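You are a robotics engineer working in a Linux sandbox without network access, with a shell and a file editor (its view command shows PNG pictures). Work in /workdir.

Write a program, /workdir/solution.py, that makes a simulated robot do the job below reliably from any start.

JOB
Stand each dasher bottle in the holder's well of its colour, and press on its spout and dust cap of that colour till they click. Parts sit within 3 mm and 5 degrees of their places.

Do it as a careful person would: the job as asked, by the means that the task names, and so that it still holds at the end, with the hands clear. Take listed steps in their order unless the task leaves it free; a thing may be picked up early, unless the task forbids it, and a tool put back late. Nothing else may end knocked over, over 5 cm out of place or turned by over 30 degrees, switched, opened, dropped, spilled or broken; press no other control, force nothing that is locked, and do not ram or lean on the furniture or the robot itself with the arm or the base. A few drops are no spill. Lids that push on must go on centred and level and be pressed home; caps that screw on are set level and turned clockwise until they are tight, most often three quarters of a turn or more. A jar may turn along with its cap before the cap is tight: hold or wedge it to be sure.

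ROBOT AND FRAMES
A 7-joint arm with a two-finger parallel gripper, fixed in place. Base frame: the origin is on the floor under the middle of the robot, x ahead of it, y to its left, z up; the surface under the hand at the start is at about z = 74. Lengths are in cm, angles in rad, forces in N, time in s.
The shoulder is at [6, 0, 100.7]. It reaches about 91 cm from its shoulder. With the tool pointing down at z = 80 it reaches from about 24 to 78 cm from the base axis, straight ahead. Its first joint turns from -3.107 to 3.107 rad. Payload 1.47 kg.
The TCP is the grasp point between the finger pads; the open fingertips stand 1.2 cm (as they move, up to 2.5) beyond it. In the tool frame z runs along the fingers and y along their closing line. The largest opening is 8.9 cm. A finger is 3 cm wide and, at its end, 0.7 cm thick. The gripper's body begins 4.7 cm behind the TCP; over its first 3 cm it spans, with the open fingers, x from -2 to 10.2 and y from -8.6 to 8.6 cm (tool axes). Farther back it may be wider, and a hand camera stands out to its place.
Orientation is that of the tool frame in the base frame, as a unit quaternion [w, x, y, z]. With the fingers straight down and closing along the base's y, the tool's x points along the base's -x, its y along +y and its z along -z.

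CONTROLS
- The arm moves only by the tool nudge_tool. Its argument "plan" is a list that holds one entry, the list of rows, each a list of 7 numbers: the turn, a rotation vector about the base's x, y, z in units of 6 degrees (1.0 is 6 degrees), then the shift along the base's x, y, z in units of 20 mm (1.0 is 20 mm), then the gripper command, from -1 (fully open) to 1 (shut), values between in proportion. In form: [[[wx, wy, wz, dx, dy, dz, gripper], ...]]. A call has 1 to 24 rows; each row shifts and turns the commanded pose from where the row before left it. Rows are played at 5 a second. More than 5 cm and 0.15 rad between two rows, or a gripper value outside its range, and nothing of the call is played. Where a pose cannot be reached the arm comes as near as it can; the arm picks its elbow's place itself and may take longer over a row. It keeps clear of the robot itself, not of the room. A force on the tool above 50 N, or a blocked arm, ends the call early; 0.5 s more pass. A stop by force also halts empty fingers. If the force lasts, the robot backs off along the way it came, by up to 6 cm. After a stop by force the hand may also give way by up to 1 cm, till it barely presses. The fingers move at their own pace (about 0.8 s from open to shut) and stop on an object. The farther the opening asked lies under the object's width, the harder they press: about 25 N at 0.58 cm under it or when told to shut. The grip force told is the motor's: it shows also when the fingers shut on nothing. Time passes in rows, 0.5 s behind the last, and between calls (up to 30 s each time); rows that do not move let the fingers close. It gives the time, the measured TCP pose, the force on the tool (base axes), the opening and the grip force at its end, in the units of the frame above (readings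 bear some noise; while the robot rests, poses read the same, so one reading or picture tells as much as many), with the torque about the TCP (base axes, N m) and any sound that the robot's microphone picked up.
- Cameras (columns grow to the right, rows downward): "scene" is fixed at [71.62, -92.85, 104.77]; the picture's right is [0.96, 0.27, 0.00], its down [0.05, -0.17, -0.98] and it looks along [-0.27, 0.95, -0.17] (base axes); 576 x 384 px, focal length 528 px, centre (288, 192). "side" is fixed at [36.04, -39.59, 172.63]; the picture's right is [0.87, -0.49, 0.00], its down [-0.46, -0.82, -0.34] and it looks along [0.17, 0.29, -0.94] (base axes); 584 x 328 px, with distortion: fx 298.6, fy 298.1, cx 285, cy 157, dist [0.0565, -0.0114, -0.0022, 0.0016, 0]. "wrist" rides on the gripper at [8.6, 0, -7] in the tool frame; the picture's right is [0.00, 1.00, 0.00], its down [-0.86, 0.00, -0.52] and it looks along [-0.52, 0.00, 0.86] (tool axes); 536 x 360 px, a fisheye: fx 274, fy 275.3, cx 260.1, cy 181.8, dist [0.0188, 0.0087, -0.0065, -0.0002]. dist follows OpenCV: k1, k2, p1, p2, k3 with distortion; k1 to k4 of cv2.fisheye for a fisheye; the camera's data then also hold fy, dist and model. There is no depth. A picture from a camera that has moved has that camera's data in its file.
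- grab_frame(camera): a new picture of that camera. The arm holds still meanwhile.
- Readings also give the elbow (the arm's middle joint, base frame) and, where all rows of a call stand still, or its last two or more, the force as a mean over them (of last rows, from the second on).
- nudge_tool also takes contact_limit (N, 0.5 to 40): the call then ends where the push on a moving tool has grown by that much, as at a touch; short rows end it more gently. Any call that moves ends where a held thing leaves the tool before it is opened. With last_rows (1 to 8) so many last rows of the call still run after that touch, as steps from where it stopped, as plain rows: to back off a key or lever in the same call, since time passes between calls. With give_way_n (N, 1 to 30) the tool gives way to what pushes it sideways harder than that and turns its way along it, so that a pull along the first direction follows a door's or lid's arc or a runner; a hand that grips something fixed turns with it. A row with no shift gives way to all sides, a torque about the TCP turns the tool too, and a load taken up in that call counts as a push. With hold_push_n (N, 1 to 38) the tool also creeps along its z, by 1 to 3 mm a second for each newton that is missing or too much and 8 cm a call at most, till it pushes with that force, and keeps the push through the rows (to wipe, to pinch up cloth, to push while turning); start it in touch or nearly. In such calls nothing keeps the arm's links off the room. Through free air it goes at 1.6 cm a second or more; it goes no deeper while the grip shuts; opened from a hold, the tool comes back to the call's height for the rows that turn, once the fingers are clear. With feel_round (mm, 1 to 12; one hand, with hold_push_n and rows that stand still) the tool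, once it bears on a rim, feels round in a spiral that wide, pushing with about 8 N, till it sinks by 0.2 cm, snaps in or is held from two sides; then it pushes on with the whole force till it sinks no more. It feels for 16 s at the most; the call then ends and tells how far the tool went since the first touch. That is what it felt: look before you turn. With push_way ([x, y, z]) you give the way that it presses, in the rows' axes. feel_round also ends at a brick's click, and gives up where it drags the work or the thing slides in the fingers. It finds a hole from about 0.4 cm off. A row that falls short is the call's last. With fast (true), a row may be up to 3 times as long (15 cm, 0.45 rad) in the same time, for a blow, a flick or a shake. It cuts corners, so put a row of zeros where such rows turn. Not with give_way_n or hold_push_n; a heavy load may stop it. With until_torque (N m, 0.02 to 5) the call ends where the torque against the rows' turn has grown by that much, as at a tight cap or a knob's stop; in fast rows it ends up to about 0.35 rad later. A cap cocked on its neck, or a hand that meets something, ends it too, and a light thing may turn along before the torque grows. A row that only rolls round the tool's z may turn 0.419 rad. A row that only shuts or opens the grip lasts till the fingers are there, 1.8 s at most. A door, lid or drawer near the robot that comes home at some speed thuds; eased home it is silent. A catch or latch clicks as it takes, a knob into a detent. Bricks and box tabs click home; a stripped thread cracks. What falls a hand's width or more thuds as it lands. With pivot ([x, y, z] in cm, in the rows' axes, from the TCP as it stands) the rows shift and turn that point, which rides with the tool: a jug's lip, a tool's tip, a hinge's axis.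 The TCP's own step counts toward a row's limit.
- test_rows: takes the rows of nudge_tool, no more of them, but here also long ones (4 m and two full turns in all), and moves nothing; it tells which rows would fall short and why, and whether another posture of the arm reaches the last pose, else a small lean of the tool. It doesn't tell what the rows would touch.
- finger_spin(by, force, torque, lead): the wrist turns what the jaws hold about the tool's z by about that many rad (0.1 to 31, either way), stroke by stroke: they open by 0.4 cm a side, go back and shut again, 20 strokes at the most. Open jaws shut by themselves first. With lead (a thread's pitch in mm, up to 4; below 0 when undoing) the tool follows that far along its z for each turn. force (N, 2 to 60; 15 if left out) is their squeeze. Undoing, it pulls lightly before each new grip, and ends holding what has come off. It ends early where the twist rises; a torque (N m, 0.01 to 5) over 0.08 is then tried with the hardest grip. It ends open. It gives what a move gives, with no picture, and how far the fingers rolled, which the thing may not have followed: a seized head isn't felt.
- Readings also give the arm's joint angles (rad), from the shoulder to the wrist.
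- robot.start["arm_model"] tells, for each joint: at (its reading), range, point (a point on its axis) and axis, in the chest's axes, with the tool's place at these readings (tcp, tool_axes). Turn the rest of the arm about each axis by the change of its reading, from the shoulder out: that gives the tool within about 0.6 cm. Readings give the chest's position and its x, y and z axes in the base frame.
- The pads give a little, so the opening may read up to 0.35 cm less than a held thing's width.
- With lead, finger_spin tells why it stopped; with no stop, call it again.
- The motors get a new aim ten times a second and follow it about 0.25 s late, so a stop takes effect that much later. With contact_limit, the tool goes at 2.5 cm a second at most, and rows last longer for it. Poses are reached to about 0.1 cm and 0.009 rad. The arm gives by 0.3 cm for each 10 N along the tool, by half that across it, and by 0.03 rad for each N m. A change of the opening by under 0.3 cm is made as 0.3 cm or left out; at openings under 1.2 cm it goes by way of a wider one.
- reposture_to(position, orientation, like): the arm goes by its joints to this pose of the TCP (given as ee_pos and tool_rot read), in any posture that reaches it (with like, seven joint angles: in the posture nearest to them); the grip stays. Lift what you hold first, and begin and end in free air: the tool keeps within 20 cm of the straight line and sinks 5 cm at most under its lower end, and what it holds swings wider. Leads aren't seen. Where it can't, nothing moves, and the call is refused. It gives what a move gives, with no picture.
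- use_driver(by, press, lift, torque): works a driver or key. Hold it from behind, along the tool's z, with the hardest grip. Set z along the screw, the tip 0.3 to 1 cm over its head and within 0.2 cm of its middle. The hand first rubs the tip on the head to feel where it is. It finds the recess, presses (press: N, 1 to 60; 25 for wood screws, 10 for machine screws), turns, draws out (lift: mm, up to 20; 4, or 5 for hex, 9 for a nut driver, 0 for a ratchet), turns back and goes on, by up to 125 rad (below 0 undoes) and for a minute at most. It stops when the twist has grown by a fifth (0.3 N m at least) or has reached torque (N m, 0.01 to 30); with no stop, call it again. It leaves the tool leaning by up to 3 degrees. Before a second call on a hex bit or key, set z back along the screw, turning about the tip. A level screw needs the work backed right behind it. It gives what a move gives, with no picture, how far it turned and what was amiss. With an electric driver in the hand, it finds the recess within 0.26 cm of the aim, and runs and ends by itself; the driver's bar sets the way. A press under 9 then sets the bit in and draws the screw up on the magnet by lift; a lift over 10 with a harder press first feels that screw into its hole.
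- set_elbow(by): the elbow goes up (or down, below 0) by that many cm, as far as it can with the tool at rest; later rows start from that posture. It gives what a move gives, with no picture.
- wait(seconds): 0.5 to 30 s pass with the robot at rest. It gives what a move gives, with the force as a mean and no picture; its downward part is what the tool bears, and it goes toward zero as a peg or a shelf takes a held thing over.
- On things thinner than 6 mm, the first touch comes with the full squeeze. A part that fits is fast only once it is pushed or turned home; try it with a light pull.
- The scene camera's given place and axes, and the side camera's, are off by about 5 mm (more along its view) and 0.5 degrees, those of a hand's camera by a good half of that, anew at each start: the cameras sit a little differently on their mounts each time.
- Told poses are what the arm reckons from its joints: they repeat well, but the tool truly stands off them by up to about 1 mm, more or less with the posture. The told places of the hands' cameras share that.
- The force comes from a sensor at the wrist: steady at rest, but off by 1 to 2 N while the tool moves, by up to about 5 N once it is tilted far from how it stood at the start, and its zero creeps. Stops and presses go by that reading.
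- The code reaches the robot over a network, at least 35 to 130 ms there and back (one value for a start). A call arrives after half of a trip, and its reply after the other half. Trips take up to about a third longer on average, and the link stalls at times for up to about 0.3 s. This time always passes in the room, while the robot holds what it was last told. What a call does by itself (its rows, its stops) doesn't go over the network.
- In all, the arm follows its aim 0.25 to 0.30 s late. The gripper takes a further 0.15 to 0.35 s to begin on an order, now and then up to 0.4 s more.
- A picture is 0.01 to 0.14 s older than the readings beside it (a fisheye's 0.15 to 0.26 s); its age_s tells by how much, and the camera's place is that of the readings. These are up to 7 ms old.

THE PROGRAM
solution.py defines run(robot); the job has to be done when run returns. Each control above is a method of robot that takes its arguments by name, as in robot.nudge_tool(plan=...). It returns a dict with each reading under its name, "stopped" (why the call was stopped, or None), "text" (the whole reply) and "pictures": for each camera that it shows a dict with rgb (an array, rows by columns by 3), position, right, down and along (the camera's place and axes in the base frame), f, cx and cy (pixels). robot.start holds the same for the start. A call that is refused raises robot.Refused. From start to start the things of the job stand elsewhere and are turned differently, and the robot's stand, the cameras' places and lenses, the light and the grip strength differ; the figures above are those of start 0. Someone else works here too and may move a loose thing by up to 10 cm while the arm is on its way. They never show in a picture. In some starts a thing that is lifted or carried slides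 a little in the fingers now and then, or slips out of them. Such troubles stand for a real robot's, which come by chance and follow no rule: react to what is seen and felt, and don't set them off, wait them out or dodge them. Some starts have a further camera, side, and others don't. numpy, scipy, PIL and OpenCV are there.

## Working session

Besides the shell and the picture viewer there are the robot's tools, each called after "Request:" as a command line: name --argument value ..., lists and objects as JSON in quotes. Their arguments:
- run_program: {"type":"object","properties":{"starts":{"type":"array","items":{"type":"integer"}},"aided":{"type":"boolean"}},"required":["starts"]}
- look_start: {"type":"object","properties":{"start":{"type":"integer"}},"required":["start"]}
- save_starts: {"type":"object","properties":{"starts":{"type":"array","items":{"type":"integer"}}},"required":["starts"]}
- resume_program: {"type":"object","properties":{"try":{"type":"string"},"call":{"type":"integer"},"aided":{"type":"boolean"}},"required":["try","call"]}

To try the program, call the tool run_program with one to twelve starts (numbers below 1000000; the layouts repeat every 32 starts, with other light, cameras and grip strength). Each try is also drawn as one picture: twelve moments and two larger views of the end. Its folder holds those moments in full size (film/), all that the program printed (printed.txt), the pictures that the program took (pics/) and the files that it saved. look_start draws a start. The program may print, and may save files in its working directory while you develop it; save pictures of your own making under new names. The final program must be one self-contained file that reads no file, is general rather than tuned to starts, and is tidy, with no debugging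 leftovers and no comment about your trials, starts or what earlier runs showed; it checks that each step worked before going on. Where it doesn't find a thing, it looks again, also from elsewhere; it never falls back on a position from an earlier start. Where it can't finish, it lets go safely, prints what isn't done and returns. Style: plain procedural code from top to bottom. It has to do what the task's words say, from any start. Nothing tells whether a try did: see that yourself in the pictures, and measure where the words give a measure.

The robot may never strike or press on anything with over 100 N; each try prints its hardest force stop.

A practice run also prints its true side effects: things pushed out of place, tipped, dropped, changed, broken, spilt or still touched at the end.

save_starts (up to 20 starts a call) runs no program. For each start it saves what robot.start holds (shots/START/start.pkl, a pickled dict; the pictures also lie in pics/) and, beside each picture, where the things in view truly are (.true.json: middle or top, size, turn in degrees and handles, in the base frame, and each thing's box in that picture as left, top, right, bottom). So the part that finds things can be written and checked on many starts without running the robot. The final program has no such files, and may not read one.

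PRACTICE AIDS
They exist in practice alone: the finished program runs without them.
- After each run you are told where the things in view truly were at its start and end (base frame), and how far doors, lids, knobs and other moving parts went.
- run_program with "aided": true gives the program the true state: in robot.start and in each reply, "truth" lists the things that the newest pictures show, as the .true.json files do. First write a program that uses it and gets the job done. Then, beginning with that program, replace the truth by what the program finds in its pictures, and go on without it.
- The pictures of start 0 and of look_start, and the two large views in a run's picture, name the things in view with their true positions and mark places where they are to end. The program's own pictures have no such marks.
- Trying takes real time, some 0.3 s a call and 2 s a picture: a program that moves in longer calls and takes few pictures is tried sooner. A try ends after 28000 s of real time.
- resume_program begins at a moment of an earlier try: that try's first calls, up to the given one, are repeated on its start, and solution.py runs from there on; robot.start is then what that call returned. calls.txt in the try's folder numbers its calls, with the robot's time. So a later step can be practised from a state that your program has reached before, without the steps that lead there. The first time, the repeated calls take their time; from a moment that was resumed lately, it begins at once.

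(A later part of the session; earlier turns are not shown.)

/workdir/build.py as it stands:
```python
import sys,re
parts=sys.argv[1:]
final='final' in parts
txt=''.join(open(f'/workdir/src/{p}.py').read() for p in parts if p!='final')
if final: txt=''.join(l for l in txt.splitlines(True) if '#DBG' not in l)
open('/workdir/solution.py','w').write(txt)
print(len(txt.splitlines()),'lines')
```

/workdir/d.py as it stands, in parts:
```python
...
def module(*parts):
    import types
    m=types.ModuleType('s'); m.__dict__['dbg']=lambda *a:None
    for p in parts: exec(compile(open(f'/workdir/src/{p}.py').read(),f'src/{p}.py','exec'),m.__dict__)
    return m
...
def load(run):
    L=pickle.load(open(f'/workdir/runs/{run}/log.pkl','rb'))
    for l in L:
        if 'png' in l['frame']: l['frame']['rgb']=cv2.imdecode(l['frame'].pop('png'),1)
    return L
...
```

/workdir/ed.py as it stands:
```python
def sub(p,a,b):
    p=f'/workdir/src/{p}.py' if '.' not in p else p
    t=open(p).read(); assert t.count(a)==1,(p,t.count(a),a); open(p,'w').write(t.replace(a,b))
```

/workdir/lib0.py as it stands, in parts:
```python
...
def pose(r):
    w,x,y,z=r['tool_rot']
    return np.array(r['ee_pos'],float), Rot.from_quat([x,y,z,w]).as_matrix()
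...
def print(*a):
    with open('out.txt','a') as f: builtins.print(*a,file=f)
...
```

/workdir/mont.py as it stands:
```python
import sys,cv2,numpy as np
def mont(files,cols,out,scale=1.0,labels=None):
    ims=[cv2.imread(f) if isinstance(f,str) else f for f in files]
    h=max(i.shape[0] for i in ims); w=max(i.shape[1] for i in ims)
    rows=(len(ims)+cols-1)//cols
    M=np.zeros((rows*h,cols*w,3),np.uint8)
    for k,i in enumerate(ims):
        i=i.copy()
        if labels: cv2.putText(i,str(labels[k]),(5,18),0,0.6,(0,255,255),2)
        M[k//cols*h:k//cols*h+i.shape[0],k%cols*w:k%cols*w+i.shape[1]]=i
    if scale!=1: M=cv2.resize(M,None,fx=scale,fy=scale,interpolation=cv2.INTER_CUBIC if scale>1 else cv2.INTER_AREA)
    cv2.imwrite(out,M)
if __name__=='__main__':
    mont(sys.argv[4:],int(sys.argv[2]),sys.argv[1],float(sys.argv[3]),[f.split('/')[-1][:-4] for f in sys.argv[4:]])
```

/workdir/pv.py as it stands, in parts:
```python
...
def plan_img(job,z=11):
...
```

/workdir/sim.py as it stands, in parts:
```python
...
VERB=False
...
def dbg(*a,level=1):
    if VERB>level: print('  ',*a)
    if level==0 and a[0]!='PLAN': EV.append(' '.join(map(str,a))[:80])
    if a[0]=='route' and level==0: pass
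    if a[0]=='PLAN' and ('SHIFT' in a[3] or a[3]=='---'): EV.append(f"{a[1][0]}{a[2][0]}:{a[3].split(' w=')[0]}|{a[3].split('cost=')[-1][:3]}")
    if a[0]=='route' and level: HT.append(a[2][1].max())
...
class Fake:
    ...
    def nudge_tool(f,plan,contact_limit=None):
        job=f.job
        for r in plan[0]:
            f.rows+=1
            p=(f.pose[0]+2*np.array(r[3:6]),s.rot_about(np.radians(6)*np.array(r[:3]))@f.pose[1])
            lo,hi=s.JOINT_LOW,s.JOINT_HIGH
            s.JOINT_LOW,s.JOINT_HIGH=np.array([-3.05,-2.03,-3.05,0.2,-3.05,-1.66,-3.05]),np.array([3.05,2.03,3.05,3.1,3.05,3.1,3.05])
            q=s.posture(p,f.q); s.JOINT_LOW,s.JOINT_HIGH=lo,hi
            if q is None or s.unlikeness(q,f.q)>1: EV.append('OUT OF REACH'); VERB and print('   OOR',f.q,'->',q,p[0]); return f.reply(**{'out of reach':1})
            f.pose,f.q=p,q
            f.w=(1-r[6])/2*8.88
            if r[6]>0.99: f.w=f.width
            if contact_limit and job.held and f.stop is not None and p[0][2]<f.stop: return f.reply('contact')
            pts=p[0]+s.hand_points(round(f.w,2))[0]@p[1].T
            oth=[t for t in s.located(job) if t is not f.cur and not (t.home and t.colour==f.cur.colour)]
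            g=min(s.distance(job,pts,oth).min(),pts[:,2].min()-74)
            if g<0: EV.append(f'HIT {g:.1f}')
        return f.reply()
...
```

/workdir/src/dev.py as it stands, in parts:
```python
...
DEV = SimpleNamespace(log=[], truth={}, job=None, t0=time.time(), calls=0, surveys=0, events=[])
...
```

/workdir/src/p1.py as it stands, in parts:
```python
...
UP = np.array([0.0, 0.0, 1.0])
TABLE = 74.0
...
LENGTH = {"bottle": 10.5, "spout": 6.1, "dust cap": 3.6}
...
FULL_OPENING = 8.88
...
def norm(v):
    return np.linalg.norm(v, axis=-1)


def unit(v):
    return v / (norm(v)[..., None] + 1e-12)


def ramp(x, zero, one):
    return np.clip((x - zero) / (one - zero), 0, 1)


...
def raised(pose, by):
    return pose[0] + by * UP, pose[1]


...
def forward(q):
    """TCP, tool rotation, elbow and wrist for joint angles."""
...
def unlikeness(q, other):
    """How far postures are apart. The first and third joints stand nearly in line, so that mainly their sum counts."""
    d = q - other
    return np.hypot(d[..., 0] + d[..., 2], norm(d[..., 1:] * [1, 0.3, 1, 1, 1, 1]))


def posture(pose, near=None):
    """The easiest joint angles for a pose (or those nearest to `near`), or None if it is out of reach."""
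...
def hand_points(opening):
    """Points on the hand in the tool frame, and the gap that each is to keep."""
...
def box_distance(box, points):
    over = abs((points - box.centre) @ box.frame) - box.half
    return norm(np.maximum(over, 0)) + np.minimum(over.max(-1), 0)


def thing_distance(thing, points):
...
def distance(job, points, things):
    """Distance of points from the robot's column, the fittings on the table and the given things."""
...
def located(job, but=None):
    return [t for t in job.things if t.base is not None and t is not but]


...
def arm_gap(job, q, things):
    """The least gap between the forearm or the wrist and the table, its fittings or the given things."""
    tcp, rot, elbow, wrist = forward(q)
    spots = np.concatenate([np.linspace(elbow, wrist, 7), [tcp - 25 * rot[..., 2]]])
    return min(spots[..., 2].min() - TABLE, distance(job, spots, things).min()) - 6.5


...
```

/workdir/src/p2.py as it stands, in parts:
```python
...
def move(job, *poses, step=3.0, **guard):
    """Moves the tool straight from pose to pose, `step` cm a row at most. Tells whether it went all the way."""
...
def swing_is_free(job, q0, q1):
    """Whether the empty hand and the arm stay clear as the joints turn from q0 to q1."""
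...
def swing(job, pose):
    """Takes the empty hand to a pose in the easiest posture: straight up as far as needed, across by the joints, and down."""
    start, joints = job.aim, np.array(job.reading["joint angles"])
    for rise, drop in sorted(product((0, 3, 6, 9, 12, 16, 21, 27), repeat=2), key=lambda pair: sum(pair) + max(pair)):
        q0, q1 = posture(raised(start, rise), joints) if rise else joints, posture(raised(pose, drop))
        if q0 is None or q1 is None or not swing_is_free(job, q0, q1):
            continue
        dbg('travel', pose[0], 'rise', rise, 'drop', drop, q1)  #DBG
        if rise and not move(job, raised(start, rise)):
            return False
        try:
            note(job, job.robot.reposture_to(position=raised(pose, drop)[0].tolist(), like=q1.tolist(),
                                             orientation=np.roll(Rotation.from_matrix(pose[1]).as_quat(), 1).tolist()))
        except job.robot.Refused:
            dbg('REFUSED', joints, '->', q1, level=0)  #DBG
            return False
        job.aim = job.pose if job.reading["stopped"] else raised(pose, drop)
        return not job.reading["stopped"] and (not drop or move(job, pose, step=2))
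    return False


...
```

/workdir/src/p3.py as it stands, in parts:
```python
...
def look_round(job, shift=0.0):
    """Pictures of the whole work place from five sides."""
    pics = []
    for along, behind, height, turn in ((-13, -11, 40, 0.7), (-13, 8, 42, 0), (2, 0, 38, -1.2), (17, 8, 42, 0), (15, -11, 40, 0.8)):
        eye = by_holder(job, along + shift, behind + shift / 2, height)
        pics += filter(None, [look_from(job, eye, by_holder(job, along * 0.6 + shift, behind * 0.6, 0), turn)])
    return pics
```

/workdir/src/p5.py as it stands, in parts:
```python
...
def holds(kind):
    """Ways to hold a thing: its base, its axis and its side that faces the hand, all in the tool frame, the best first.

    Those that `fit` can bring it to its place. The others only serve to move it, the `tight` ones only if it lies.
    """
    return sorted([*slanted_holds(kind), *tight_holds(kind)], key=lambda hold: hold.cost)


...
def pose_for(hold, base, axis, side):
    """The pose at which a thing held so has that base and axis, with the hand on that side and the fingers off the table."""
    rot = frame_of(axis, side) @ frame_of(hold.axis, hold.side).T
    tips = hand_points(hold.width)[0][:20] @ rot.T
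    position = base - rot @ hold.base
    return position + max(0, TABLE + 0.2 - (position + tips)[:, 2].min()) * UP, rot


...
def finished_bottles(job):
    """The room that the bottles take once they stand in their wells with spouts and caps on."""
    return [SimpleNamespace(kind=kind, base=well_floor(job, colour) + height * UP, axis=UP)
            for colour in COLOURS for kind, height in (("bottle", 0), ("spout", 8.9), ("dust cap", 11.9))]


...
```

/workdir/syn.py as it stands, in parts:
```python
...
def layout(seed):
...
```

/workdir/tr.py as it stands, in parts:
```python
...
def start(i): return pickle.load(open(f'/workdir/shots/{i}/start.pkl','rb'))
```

View /workdir/runs/013_start14/film.png

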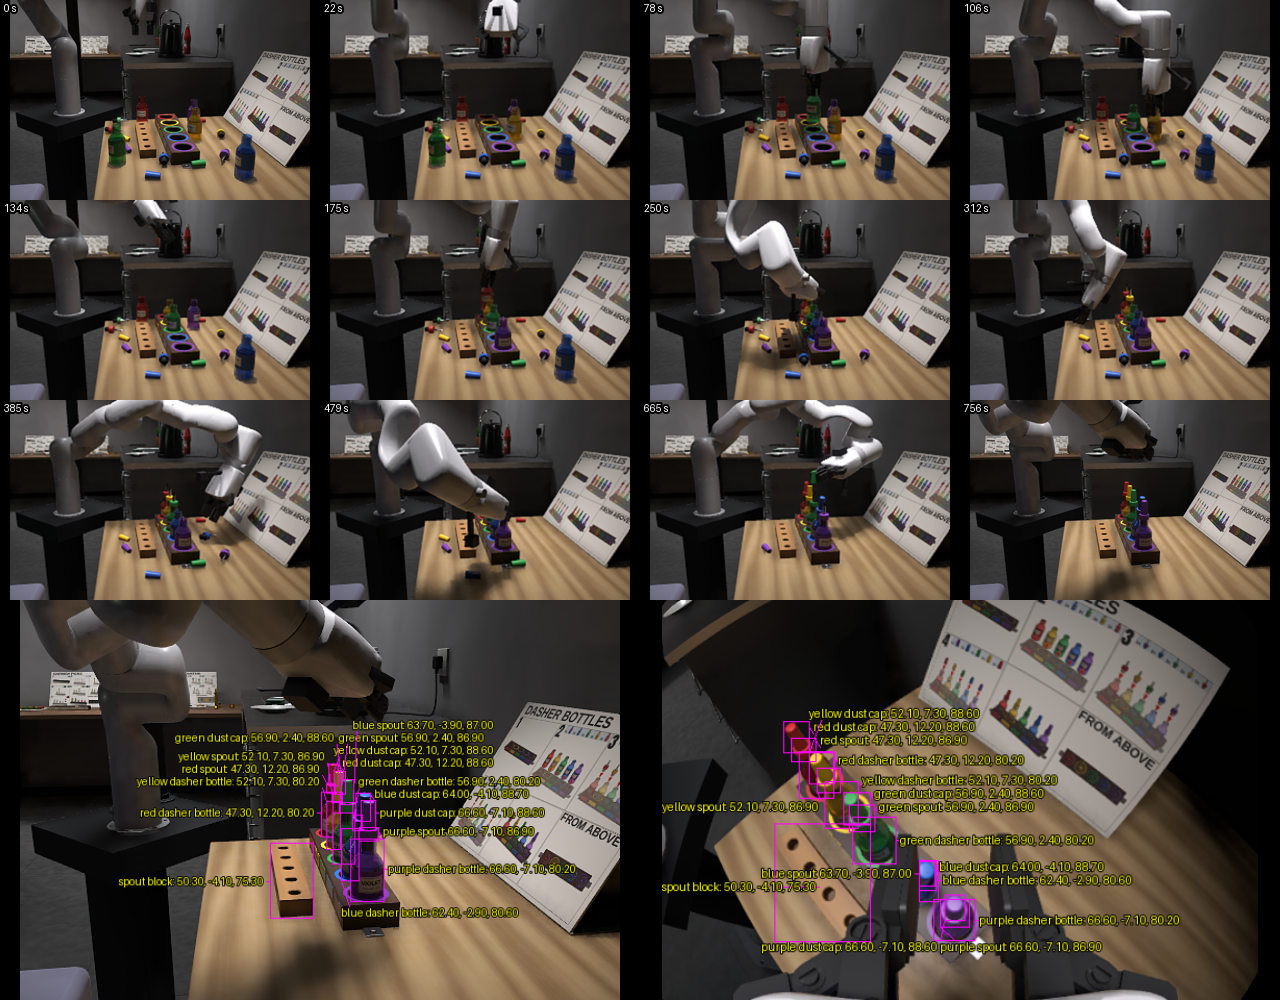

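```bash
cd /workdir && pkill -f syn.py; cat > seg.sh <<'E'
# seg.sh RUN FROM TO [width]
awk -v a=$2 -v b=$3 '{split(substr($1,3),x,"|"); if (x[1]+0>=a && x[1]+0<=b) print substr($0,2)}' runs/$1/out.txt | sed "s/{'contact_limit': /L/; s/{'stopped': 'CONTACT'/CONTACT/" | cut -c1-${4:-190}
E
sh seg.sh 013_start14 296 305; echo; sh seg.sh 013_start12 214 222; echo;  sh seg.sh 013_start12 519 528
```

```text
[296|581]    . nudge  [45.89, -7.55, 77.09] F [0.9, 0.1, 0.3] w 1.59 28.3 
[297|582]    . nudge  [45.93, -7.56, 81.17] F [0.8, 0.2, -0.5] w 1.59 28.0 
[297|584] route [52.83  9.57 94.66] (26, array([82., 87., 91., 91., 91., 93., 95.]))
[298|584] IN HAND yellow dust cap offset(tool) [-0.29  0.03 -0.01] dtilt -1 z 94.69 nudge_tool
[298|584]    . nudge  [53.46, 7.74, 94.69] F [0.5, 0.1, 0.0] w 1.59 28.5 
[299|590]    . nudge  [52.88, 9.56, 94.75] F [0.8, -0.1, 0.0] w 1.59 28.1 
[300|591]    . nudge L4} [52.91, 9.5, 89.5] F [0.6, 0.1, 1.2] w 1.59 27.4 CONTACT}
[300|596] tap [0. 0. 0.] height 0.24 yellow dust cap match 0 shown 0 at [52.3   7.25 88.94] tilt 0 ERR [ 0.   -0.05  0.24] truetilt 1
[301|596]    . nudge L12} [52.9, 9.51, 89.35] F [1.2, 0.0, 1.0] w 1.59 27.5 CONTACT, 'heard': 'snap'}
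[302|598]    . nudge  [52.83, 9.59, 89.37] F [1.0, 0.2, 0.0] w 3.12 0.1 
[303|600]    . nudge  [52.74, 9.68, 95.4] F [0.8, -0.1, -0.5] w 3.12 0.2 
[303|602] travel [67.02 -8.15 95.2 ] rise 0 drop 3 [-0.16  0.21  0.02  1.88 -0.01  0.65  0.01]
[304|602] TRUTH MOVED blue dasher bottle [61.7, -2.3, 80.2] -> [62.4, -2.9, 80.6] tilt 14
[304|602] TRUTH MOVED blue spout [61.7, -2.3, 86.9] -> [63.7, -3.9, 87.0] tilt 14
[304|602] TRUTH MOVED blue dust cap [61.7, -2.3, 88.6] -> [64.0, -4.1, 88.7] tilt 14
[304|602]    . repos  [67.03, -8.23, 98.22] F [0.9, 0.2, -0.2] w 3.12 0.0 
[305|606]    . nudge  [67.03, -8.15, 95.22] F [1.0, 0.1, -0.1] w 3.12 0.0 

[214|444]    . nudge  [24.13, 58.14, 81.2] F [-0.5, 0.3, 0.2] w 2.55 24.4 
[214|446] route [28.64 45.3  91.63] (22, array([82., 82., 85., 87., 90., 92.]))
[215|446]    . nudge  [28.57, 45.26, 91.65] F [0.1, 0.4, 0.1] w 2.55 25.1 
[216|452]    . nudge L4} [28.63, 45.37, 87.53] F [-0.1, 0.1, 1.6] w 2.55 25.1 CONTACT}
[216|456] tap [ 0. -0.  0.] height -0.00 green spout match 0 shown 0 at [28.65 47.19 86.95] tilt 0 ERR [ 0.05 -0.01 -0.05] truetilt 1
[217|456]    . nudge L12} [28.6, 45.37, 87.44] F [0.0, 0.8, 0.6] w 2.55 25.5 CONTACT, 'heard': 'snap'}
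[218|459]    . nudge  [28.7, 45.32, 87.37] F [0.0, 0.4, 0.3] w 4.03 0.0 
[219|460]    . nudge  [28.82, 45.22, 93.33] F [0.2, 0.3, 0.1] w 4.03 0.0 
[219|462] travel [39.86 36.33 95.2 ] rise 9 drop 0 [ 0.85 -0.13 -0.03  2.38 -0.01  0.49  0.01]
[220|462]    . nudge  [28.78, 45.19, 102.33] F [-0.3, 0.3, 0.2] w 4.03 0.1 
[221|464] TRUTH MOVED green dasher bottle [28.6, 47.1, 80.2] -> [29.5, 46.5, 80.7] tilt 17
[221|464] TRUTH MOVED green spout [28.6, 47.1, 86.9] -> [31.3, 45.7, 87.1] tilt 17
[221|464]    . repos  [39.88, 36.31, 95.2] F [-0.2, 0.3, 0.3] w 4.03 0.1 
[222|467]    . nudge  [39.89, 36.32, 95.19] F [-0.3, 0.2, 0.2] w 8.89 0.1 

[519|1098]    . nudge  [28.75, 57.25, 77.09] F [-0.6, 0.9, 0.3] w 1.56 24.4 
[520|1100]    . nudge  [28.76, 57.25, 81.07] F [-0.6, 0.8, 0.2] w 1.56 24.8 
[520|1101] route [20.68 49.08 95.05] (16, array([90., 95., 95., 95.]))
[521|1101]    . nudge  [26.52, 46.52, 95.05] F [-0.6, 1.0, 0.3] w 1.56 24.4 
[522|1107]    . nudge  [20.68, 49.09, 95.04] F [-0.6, 0.7, 0.4] w 1.56 25.3 
[523|1109]    . nudge L4} [20.61, 49.14, 89.73] F [-0.9, 0.9, 1.9] w 1.56 24.4 CONTACT}
[523|1115] tap [-0.  0.  0.] height 0.08 yellow dust cap match 0 shown 0 at [21.79 47.11 88.78] tilt 0 ERR [-0.01  0.01 -0.02] truetilt 2
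[524|1115]    . nudge L12} [20.63, 49.16, 89.62] F [-1.3, 1.2, 1.4] w 1.56 25.0 CONTACT, 'heard': 'snap'}
[525|1117]    . nudge  [20.68, 49.12, 89.6] F [-0.4, 0.7, 0.5] w 2.96 0.0 
[526|1119]    . nudge  [20.78, 49.0, 95.6] F [-0.6, 0.6, 0.7] w 2.96 0.0 
[526|1120] travel [48.89 41.35 95.2 ] rise 0 drop 0 [ 0.79  0.19 -0.02  2.01  0.01  0.55 -0.01]
[527|1120] TRUTH MOVED purple spout [42.2, 46.9, 86.9] -> [43.2, 45.9, 87.1] tilt 9
[527|1120]    . repos  [48.87, 41.29, 95.2] F [-0.4, 1.0, 0.2] w 2.96 0.0 
[528|1124]    . nudge  [48.86, 41.32, 95.19] F [-0.4, 1.0, 0.3] w 8.84 0.1 
```

```bash
cd /workdir && export OMP_NUM_THREADS=1; (timeout 60 python3 syn.py -v 2 56 | grep -m3 -B5 OOR | cut -c1-200) & (python3 syn.py -v 2 4 | grep -m2 -B5 -A6 OOR | cut -c1-200 > /tmp/o4); wait; echo; cat /tmp/o4
python3 - <<'E'
import syn,pv,cv2,numpy as np
ims=[]
for i,name in ((5,'red cap'),(8,'blue cap'),(18,'purple cap'),(20,'purple cap'),(21,'red cap'),(30,'green spout'),(46,'red cap'),(60,'purple cap')):
    im=pv.plan_img(syn.layout(i),7); cv2.putText(im,f'{i} {name}',(5,20),0,0.6,(0,0,0)); ims.append(im[40:400]); ims[-1]=cv2.putText(ims[-1].copy(),f'{i} {name}',(5,20),0,0.6,(0,0,0))
cv2.imwrite('v/pv.png',np.vstack([np.hstack(ims[:3]),np.hstack(ims[3:6]),np.hstack(ims[6:]+[0*ims[0]])]))
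E
```

```text
   travel [ 80.44 -15.38  95.2 ] rise 0 drop 0 [-0.2   0.78 -0.01  1.09  0.01  0.87 -0.01]
   PLAN yellow dust cap site 1.8 turn 90 lean 30 across -1.05 w=3.6 open=4.5 cost=2.6 SHIFT to [63.18  4.85 74.95] cost 4.3
   travel [ 85.37 -16.53  87.22] rise 0 drop 3 [-0.16  1.   -0.05  0.92 -0.11  0.71  0.44]
   route [63.26  6.82 81.22] (33, array([82., 83., 87., 90., 90., 89., 83., 82., 82.]))
   route [62.46 -4.42 96.95] (28, array([89., 89., 89., 89., 89., 89., 94.]))
   OOR [-0.02  1.14  0.48  0.59 -0.38  1.99 -2.88] -> None [63.26  6.82 88.84]
   route [62.46 -4.42 96.95] (29, array([89., 89., 89., 89., 89., 89., 92., 97.]))
   OOR [-0.02  1.14  0.48  0.59 -0.38  1.99 -2.88] -> None [63.26  6.82 88.84]
   route [62.46 -4.42 96.95] (29, array([89., 89., 89., 89., 89., 89., 92., 97.]))
   OOR [-0.02  1.14  0.48  0.59 -0.38  1.99 -2.88] -> None [63.26  6.82 88.84]

   route [59.4   1.62 91.64] (19, array([82., 82., 83., 85., 91.]))
   travel [39.97  8.95 96.19] rise 0 drop 3 [ 0.25 -0.61  0.01  2.59  0.01  0.93 -0.01]
   PLAN purple spout slant 75 w=2.6 open=4.4 cost=1.2
   travel [42.26  8.8  86.99] rise 3 drop 3 [ 0.18 -0.11 -0.05  2.35  0.22  1.08  0.77]
   route [ 56.87 -13.98  91.14] (22, array([82., 82., 82., 84., 89., 91.]))
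   OOR [-3.04 -0.84  2.29  2.31 -0.82 -1.61  0.55] -> [-0.61  0.64 -0.08  2.37 -0.97 -1.27  0.15] [ 56.87 -13.98  89.09]
   FIT FAILED
   route [ 59.   -24.78  80.99] NO ROUTE
   route [42.26  8.8  80.99] NO ROUTE
   OOR [-3.04 -0.91  2.3   2.29 -0.77 -1.66  0.55] -> [-0.59  0.65 -0.09  2.36 -0.97 -1.28  0.15] [ 56.87 -13.98  88.82]
   travel [71.67 -3.66 95.2 ] rise 0 drop 0 [-0.07  0.38  0.01  1.73 -0.01  0.63  0.01]
   PLAN yellow spout slant 75 w=2.6 open=4.4 cost=1.3
   travel [76.2  -3.41 86.99] rise 0 drop 3 [-0.    0.73 -0.    1.26 -0.2   0.96 -2.35]
   route [56.87  7.3  91.14] (23, array([89., 89., 90., 91., 91., 91.]))
   travel [ 42.19 -11.69  96.19] rise 0 drop 3 [-0.32 -0.5   0.01  2.51  0.01  0.9  -0.01]
   PLAN red spout site 2.3 turn 180 lean 0 across -1.05 w=2.6 open=4.4 cost=2.4 SHIFT to [ 60.15 -21.95  75.3 ] cost 0.1Traceback (most recent call last):
  File "/workdir/syn.py", line 28, in <module>
    res=simulate(layout(i))
  File "/workdir/sim.py", line 65, in simulate
    if not s.handle(job,t): s.survey(job)
           ~~~~~~~~^^^^^^^
  File "src/p6.py", line 189, in handle
    if not take(job, thing, way):
           ~~~~^^^^^^^^^^^^^^^^^
  File "/workdir/sim.py", line 54, in take2
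    def take2(job,t,way): job.robot.width=way.hold.width; job.robot.stop=None; return take(job,t,way)
                                                                                      ~~~~^^^^^^^^^^^
  File "src/p6.py", line 65, in take
    if come_down(job, thing, way):
       ~~~~~~~~~^^^^^^^^^^^^^^^^^
  File "src/p6.py", line 48, in come_down
    if not (travel(job, raised(pose, 10)) and move(job, raised(pose, 6), step=0.5, contact_limit=5)):
            ~~~~~~^^^^^^^^^^^^^^^^^^^^^^^
  File "src/p2.py", line 118, in travel
    dbg('route', pose[0], 'NO ROUTE' if poses is None else (len(poses), np.array([p[0][2] for p in poses[::4]]).round()), level=int(poses is not None))  #DBG
    ~~~^^^^^^^^^^^^^^^^^^^^^^^^^^^^^^^^^^^^^^^^^^^^^^^^^^^^^^^^^^^^^^^^^^^^^^^^^^^^^^^^^^^^^^^^^^^^^^^^^^^^^^^^^^^^^^^^^^^^^^^^^^^^^^^^^^^^^^^^^^^^^^^^
  File "/workdir/sim.py", line 13, in dbg
    if VERB>level: print('  ',*a)
                   ~~~~~^^^^^^^^^
BrokenPipeError: [Errno 32] Broken pipe
```

View /workdir/v/pv.png

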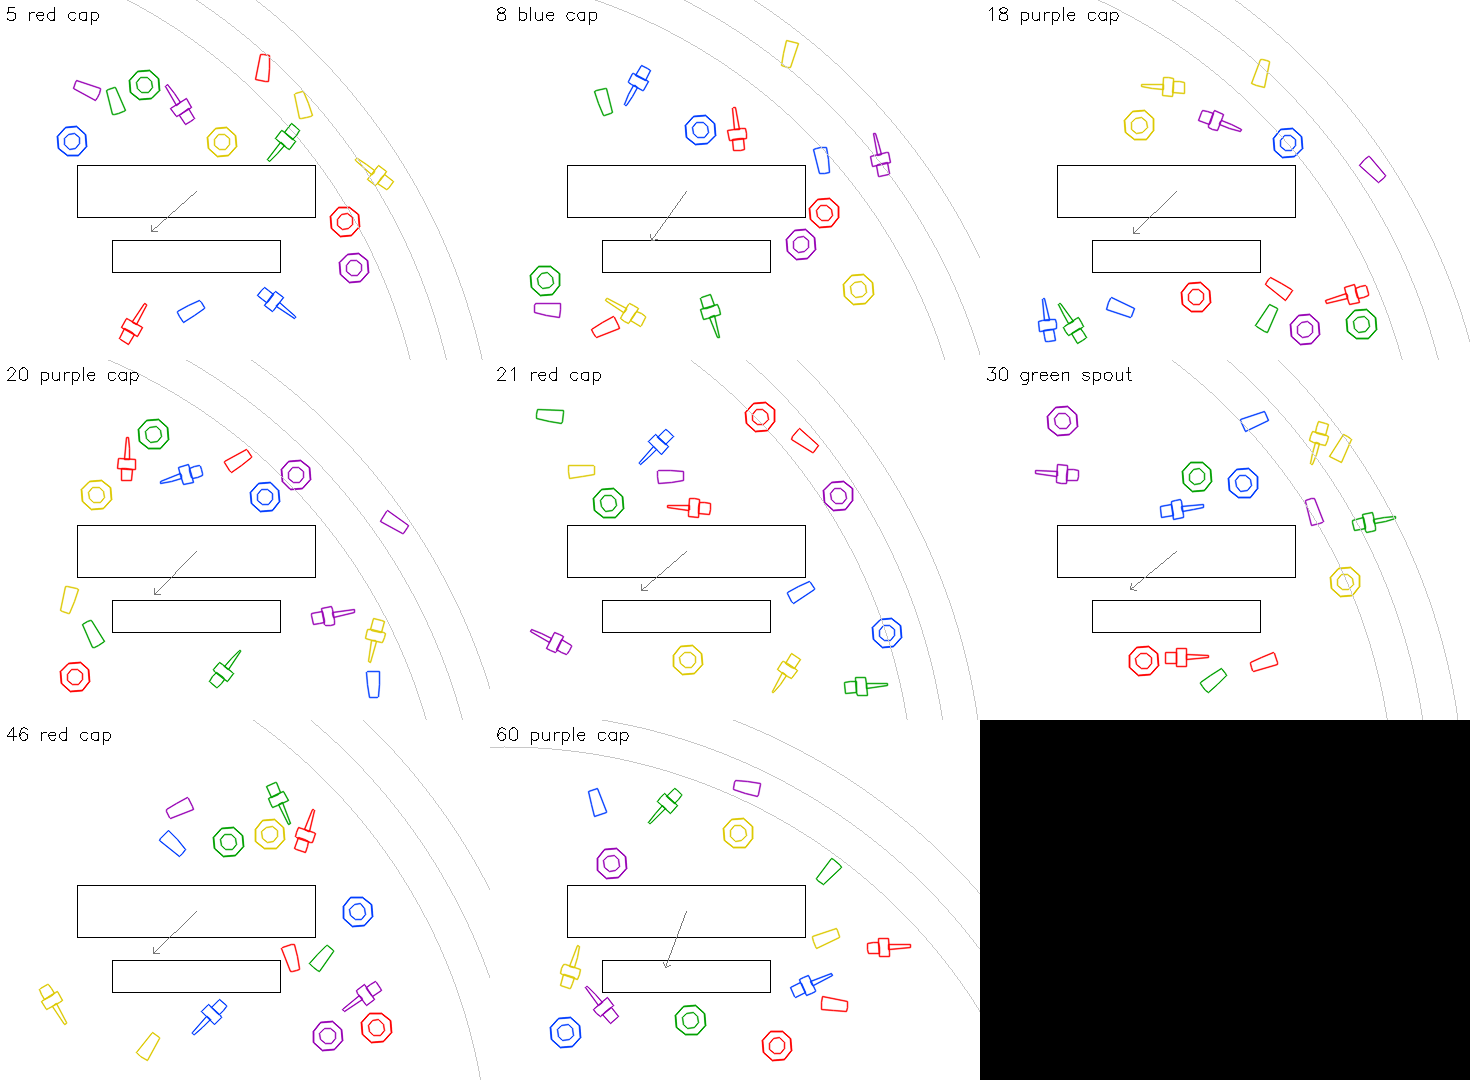

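```bash
cd /workdir && python3 - <<'E'
from ed import sub
sub('p2','''    q = np.linspace(q0, q1, 30)
    tcp, rot, _, _ = forward(q)
    points = tcp[:, None] + hand_points(FULL_OPENING)[0][::2] @ rot.transpose(0, 2, 1)
    return (points[..., 2].min() > job.floor and arm_gap(job, q, located(job)) > 3
            and distance(job, points, located(job)).min() > 1.5)''','''    q = np.linspace(q0, q1, 40)
    tcp, rot, _, _ = forward(q)
    points = tcp[:, None] + hand_points(round(job.reading["opening"], 1))[0][::2] @ rot.transpose(0, 2, 1)
    return (points[..., 2].min() > job.floor and arm_gap(job, q, located(job)) > 4
            and distance(job, points, located(job)).min() > 4.5)''')
sub('p2','''        if q0 is None or q1 is None or not swing_is_free(job, q0, q1):''','''        if q0 is None or q1 is None or unlikeness(q0, joints) > 0.6 + rise / 20 or not swing_is_free(job, q0, q1):''')
sub('p2','''    rots = forward(np.linspace(joints, goal, count))[1]
    points, floor = hand_points(job.hold.width if job.held else FULL_OPENING)[0][::2], job.floor''','''    arc, rots, _, _ = forward(np.linspace(joints, goal, count))
    points, floor = hand_points(round(job.reading["opening"], 1))[0][::2], job.floor''')
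sub('p2','''    sideways = unit(np.cross(UP, pose[0] - start[0]))
    routes = []
    for bulge in (0, 5, -5, 10, -10):
        line = np.linspace(start[0], pose[0], count) + bulge * np.sin(np.pi * t)[:, None] * sideways
''','''    bow = np.outer(np.sin(np.pi * t), unit(np.cross(UP, pose[0] - start[0])))
    routes = []
    for detour in (0 * bow, 5 * bow, -5 * bow, 10 * bow, -10 * bow, arc - np.linspace(arc[0], arc[-1], count)):
        line = np.linspace(start[0], pose[0], count) + detour
''')
sub('p2','0.1 * abs(bulge) +','0.1 * norm(detour).max() +')
sub('p2','.min(1) < 1.8]','.min(1) < 2.2]')
sub('p1','''+ ramp(q[..., 1], -0.6, -1.1) + 0.5 * ramp(abs(q[..., 6]), 2.5, 2.9))''','''+ ramp(q[..., 1], -0.6, -1.1) + ramp(q[..., 5], -0.9, -1.4)
            + 0.5 * ramp(abs(q[..., 6]), 2.5, 2.9))''')
sub('p5','''    later = others + finished_bottles(job)
''','''    later = [t for t in others if LENGTH[t.kind] <= LENGTH[thing.kind]] + finished_bottles(job)
''')
sub('p5','np.argsort(drawbacks)[:30]','np.argsort(drawbacks)[:60]')
sub('p6','''np.array(job.reading["joint angles"]))[:5]:''','''np.array(job.reading["joint angles"])):''')
sub('p6','''        move(job, raised(job.pose, 8))
''','''        dbg('FINAL LOOK', len(DEV.log), level=0); look_round(job)  #DBG
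        move(job, raised(job.pose, 8))
''')
E
python3 build.py p1 p2 p3 p4 p5 p6 dev; export OMP_NUM_THREADS=1; python3 syn.py 4 26 41 | cut -c1-300 & timeout 200 python3 syn.py 56 42 14 | cut -c1-300; wait
```

```text
1274 lines
 4 17 [] ['HIT -0.2', 'HIT -0.5', 'HIT -0.3', 'HIT -0.3', 'HIT -0.2', 'HIT -0.1'] [] [93. 97.] 19
26 18 [] ['route [48.37 10.21 91.14] NO R', 'FIT FAILED'] [] [92. 99.] 22
41 17 [] [] [] [ 93. 100.] 21
56 17 ['blue spout', 'blue dust cap'] [] ['yd:site 1.8 turn 90 lean 30 across -1.05|2.6'] [ 91. 100.] 41
42 22 [] ['route [46.86 58.28 87.1 ] NO R', 'TAKE FAILED', 'SURVEY', 'OUT OF REACH', 'OUT OF REACH', 'TAKE FAILED', 'SURVEY', 'route [35.2  61.62 87.08] NO R', 'TAKE FAILED', 'SURVEY'] ['gd:site 0.6 turn 0 lean 15 across -0.55|2.6'] [ 92. 100.] 28
14 24 [] ['OUT OF REACH', 'OUT OF REACH', 'TAKE FAILED', 'SURVEY', 'route [60.86 42.46 86.8 ] NO R', 'TAKE FAILED', 'SURVEY'] ['ps:site 2.3 turn 270 lean 30 across 0|2.6', 'yd:site 1.8 turn 90 lean 55 across -1.05|2.7'] [92. 96.] 40
```

```bash
cd /workdir && cat > a8.py <<'E'
from d import *
s=module('p1','p2','p3','p4','p5','p6')
import re
for run,call in (('013_start14',304),('013_start12',221),('013_start12',527)):
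    L=load(run); l=[x for x in L if x['call']>call][0]; job=SimpleNamespace(**l['state'])
    lines=open(f'runs/{run}/calls.txt').read().splitlines()
    print([x[:300] for x in lines if re.match(rf'\s*{call}\b',x)])
print(open('runs/013_start12/calls.txt').read()[:600])
E
python3 a8.py; ls runs/013_start12
```

```text
['304 605.5 s reposture_to']
['221 466.9 s reposture_to']
['527 1124.4 s reposture_to']
1 1.4 s nudge_tool
2 4.3 s reposture_to
3 5.5 s wait
4 5.7 s grab_frame
5 7.8 s reposture_to
6 9.0 s wait
7 9.1 s grab_frame
8 11.6 s reposture_to
9 12.8 s wait
10 13.0 s grab_frame
11 15.4 s reposture_to
12 16.6 s wait
13 16.8 s grab_frame
14 19.4 s reposture_to
15 20.7 s wait
16 20.8 s grab_frame
17 23.6 s reposture_to
18 24.8 s wait
19 25.0 s grab_frame
20 27.3 s reposture_to
21 28.5 s wait
22 28.7 s grab_frame
23 30.4 s reposture_to
24 31.6 s wait
25 31.8 s grab_frame
26 36.7 s reposture_to
27 37.9 s wait
28 38.1 s grab_frame
29 59.6 s reposture_to
30 60.8 s wait
31 61.0 s grab_frame
32 62
calls.txt
film
film.png
log.pkl
out.txt
pics
printed.txt
solution.py
```

```bash
cd /workdir && cat > a8.py <<'E'
from d import *
s=module('p1','p2','p3','p4','p5','p6')
for run,call,kind,lab,tcp,c,w,q1 in (('013_start14',304,'dust cap','slant 75',[52.74,9.68,95.4],[52.2,7.3],3.1,[-0.16,0.21,0.02,1.88,-0.01,0.65,0.01]),
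   ('013_start12',221,'spout','slant 60',[28.78,45.19,102.33],[28.65,47.15],4.0,[0.85,-0.13,-0.03,2.38,-0.01,0.49,0.01]),
   ('013_start12',527,'dust cap','slant 60',[20.78,49.0,95.6],[21.8,47.1],3.0,[0.79,0.19,-0.02,2.01,0.01,0.55,-0.01])):
    L=load(run); l=[x for x in L if x['call']>call][0]; job=SimpleNamespace(**l['state'])
    h=[h for h in s.holds(kind) if h.label==lab][0]
    side=s.unit(np.append(np.array(tcp[:2])-c,0)); R=s.pose_for(h,np.array([*c,85]),s.UP,side)[1]
    q0=s.posture((np.array(tcp),R)); q=np.linspace(q0,q1,60); T,rot,_,_=s.forward(q)
    for o in (w,8.88):
        P=T[:,None]+s.hand_points(o)[0]@rot.transpose(0,2,1); D=s.distance(job,P,s.located(job))
        i,j=np.unravel_index(D.argmin(),D.shape); print(call,'open',o,q0,'min',round(D.min(),2),'at',i,s.hand_points(o)[0][j],'min tcp z',T[:,2].min().round(1))
E
python3 a8.py
```

```text
304 open 3.1 [ 0.65  0.75 -0.07  1.37 -0.8   2.04  2.41] min -0.6 at 42 [0.   1.55 2.46] min tcp z 89.3
304 open 8.88 [ 0.65  0.75 -0.07  1.37 -0.8   2.04  2.41] min 1.53 at 39 [1.5  4.44 1.21] min tcp z 89.3
221 open 4.0 [ 1.09 -0.26 -0.11  2.45  1.53  0.54 -1.91] min 6.95 at 44 [ 1.5  -2.7   2.39] min tcp z 95.2
221 open 8.88 [ 1.09 -0.26 -0.11  2.45  1.53  0.54 -1.91] min 7.33 at 53 [ 1.5  -5.14  1.21] min tcp z 95.2
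527 open 3.0 [ 1.61  1.04 -0.16  0.71 -0.5   2.26  2.39] min -0.68 at 25 [0.75 1.5  2.47] min tcp z 90.5
527 open 8.88 [ 1.61  1.04 -0.16  0.71 -0.5   2.26  2.39] min 1.43 at 51 [-1.5  -4.44  1.21] min tcp z 90.5
```

```bash
cd /workdir && python3 - <<'E'
from ed import sub
sub('p2','.min() > 4.5)','.min() > 3)')
sub('p2','located(job)) > 4\n','located(job)) > 3\n')
sub('p2',"'rise', rise, 'drop', drop, q1)","'rise', rise, 'drop', drop, joints, q1)")
sub('/workdir/sim.py',"if g<0: EV.append(f'HIT {g:.1f}')","if g<0: EV.append(f'HIT {g:.1f}'); VERB and print('   HIT',g,p[0],s.hand_points(round(f.w,2))[0][s.distance(job,pts,oth).argmin()],[(t.colour,t.kind) for t in oth if s.thing_distance(t,pts).min()<0],[n for n,b in job.fittings.items() if s.box_distance(b,pts).min()<0])")
E
export OMP_NUM_THREADS=1; (python3 syn.py -v 2 4 > /tmp/o4; python3 syn.py -v 2 14 > /tmp/o14 ) & (python3 syn.py -v 2 42 > /tmp/o42; python3 syn.py -v 2 26 >/tmp/o26); wait; for i in 4 14 42 26; do echo == $i; grep -m3 -B3 -E "HIT|OOR|NO ROUTE" /tmp/o$i | cut -c1-200; done
```

```text
== 4
   PLAN blue dust cap slant 60 w=1.6 open=3.4 cost=2.1
   travel [48.87 20.23 87.11] rise 0 drop 3 [ 0.43 -0.35  0.01  2.58  0.01  0.5  -0.01] [ 0.75 -0.12 -0.41  2.63 -0.68  0.04 -2.52]
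   route [56.45 -5.55 95.09] (23, array([82., 84., 90., 91., 92., 95.]))
   HIT -0.24488983812993215 [59.26 16.21 90.38] [-1.5  -2.15 -0.  ] [('red', 'dust cap')] []
   HIT -0.48274013756505824 [59.66 15.53 90.4 ] [-1.5  -2.15 -0.  ] [('red', 'dust cap')] []
   HIT -0.28051797053177796 [60.06 14.85 90.42] [-0.75 -2.15 -0.  ] [('red', 'dust cap')] []
== 14
   travel [56.64 39.24 95.2 ] rise 3 drop 0 [-1.19 -0.35  1.83  2.54 -0.74 -0.79  0.69] [ 0.64  0.33  0.02  1.81 -0.01  0.6   0.01]
   PLAN yellow dust cap slant 90 w=1.8 open=3.6 cost=1.1 SHIFT to [40.04 54.81 74.95] cost 0.1
   route [60.86 42.46 86.8 ] (13, array([95., 91., 89., 89.]))
   OOR [ 0.66  1.04 -0.03  0.67  0.05  1.46  0.28] -> None [60.86 42.46 89.03]
   OOR [ 0.66  1.08 -0.04  0.54  0.06  1.55  0.28] -> None [61.22 42.68 92.03]
   TAKE FAILED
   travel [56.64 39.24 95.2 ] rise 0 drop 0 [ 0.66  1.08 -0.04  0.54  0.06  1.55  0.28] [ 0.64  0.33  0.02  1.81 -0.01  0.6   0.01]
   PLAN yellow dust cap slant -90 w=1.8 open=3.6 cost=1.6 SHIFT to [40.04 54.81 74.95] cost 0.2
   route [60.86 42.46 86.8 ] NO ROUTE
== 42
   route [44.1  39.52 91.64] (20, array([82., 83., 84., 90., 92.]))
   travel [42.9  54.79 95.2 ] rise 3 drop 0 [-0.4   0.39  1.09  2.58 -0.26 -0.58 -0.27] [ 0.99  0.39 -0.01  1.72  0.01  0.63 -0.01]
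   PLAN purple spout slant 60 w=2.6 open=4.4 cost=1.9
   route [46.86 58.28 87.1 ] NO ROUTE
--
   travel [42.9  54.79 95.2 ] rise 0 drop 0 [ 0.99  0.35 -0.02  1.65  0.01  0.73 -0.01] [ 0.99  0.39 -0.01  1.72  0.01  0.63 -0.01]
   PLAN purple spout slant -60 w=2.6 open=4.4 cost=1.9
   route [46.86 58.28 87.1 ] (17, array([95., 91., 89., 89., 89.]))
   OOR [ 0.59  1.13  0.59  0.67 -0.05  1.43 -1.53] -> None [46.86 58.28 89.34]
   OOR [ 0.67  1.18  0.51  0.45  0.02  1.57 -1.53] -> None [47.25 57.33 93.38]
== 26
   travel [35.99 17.55 97.36] rise 6 drop 0 [ 0.81  0.99 -1.06  1.19  0.26  2.07 -0.77] [ 0.54 -0.48 -0.01  2.5  -0.01  1.05  0.01]
   PLAN green spout slant 75 w=2.6 open=4.4 cost=3.8
   travel [35.06 16.92 86.99] rise 0 drop 3 [ 0.54 -0.48 -0.01  2.5  -0.01  1.05  0.01] [ 0.47 -0.15  0.04  2.38  0.03  1.18  0.06]
   route [48.37 10.21 91.14] NO ROUTE
```

```bash
cd /workdir && sed -i 's/\[0\]\[::2\]/[0][::3]/' src/p2.py && python3 - <<'E'
from ed import sub
sub('p5','posture(raised(pose, 10)) if gap > 0','posture(raised(pose, max(10, TABLE + 18 - pose[0][2]))) if gap > 0')
E
python3 build.py p1 p2 p3 p4 p5 p6 dev; (OMP_NUM_THREADS=1 nohup nice python3 syn.py $(seq 0 70) > /tmp/syn.txt 2>&1 &)
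```

```text
1274 lines
```

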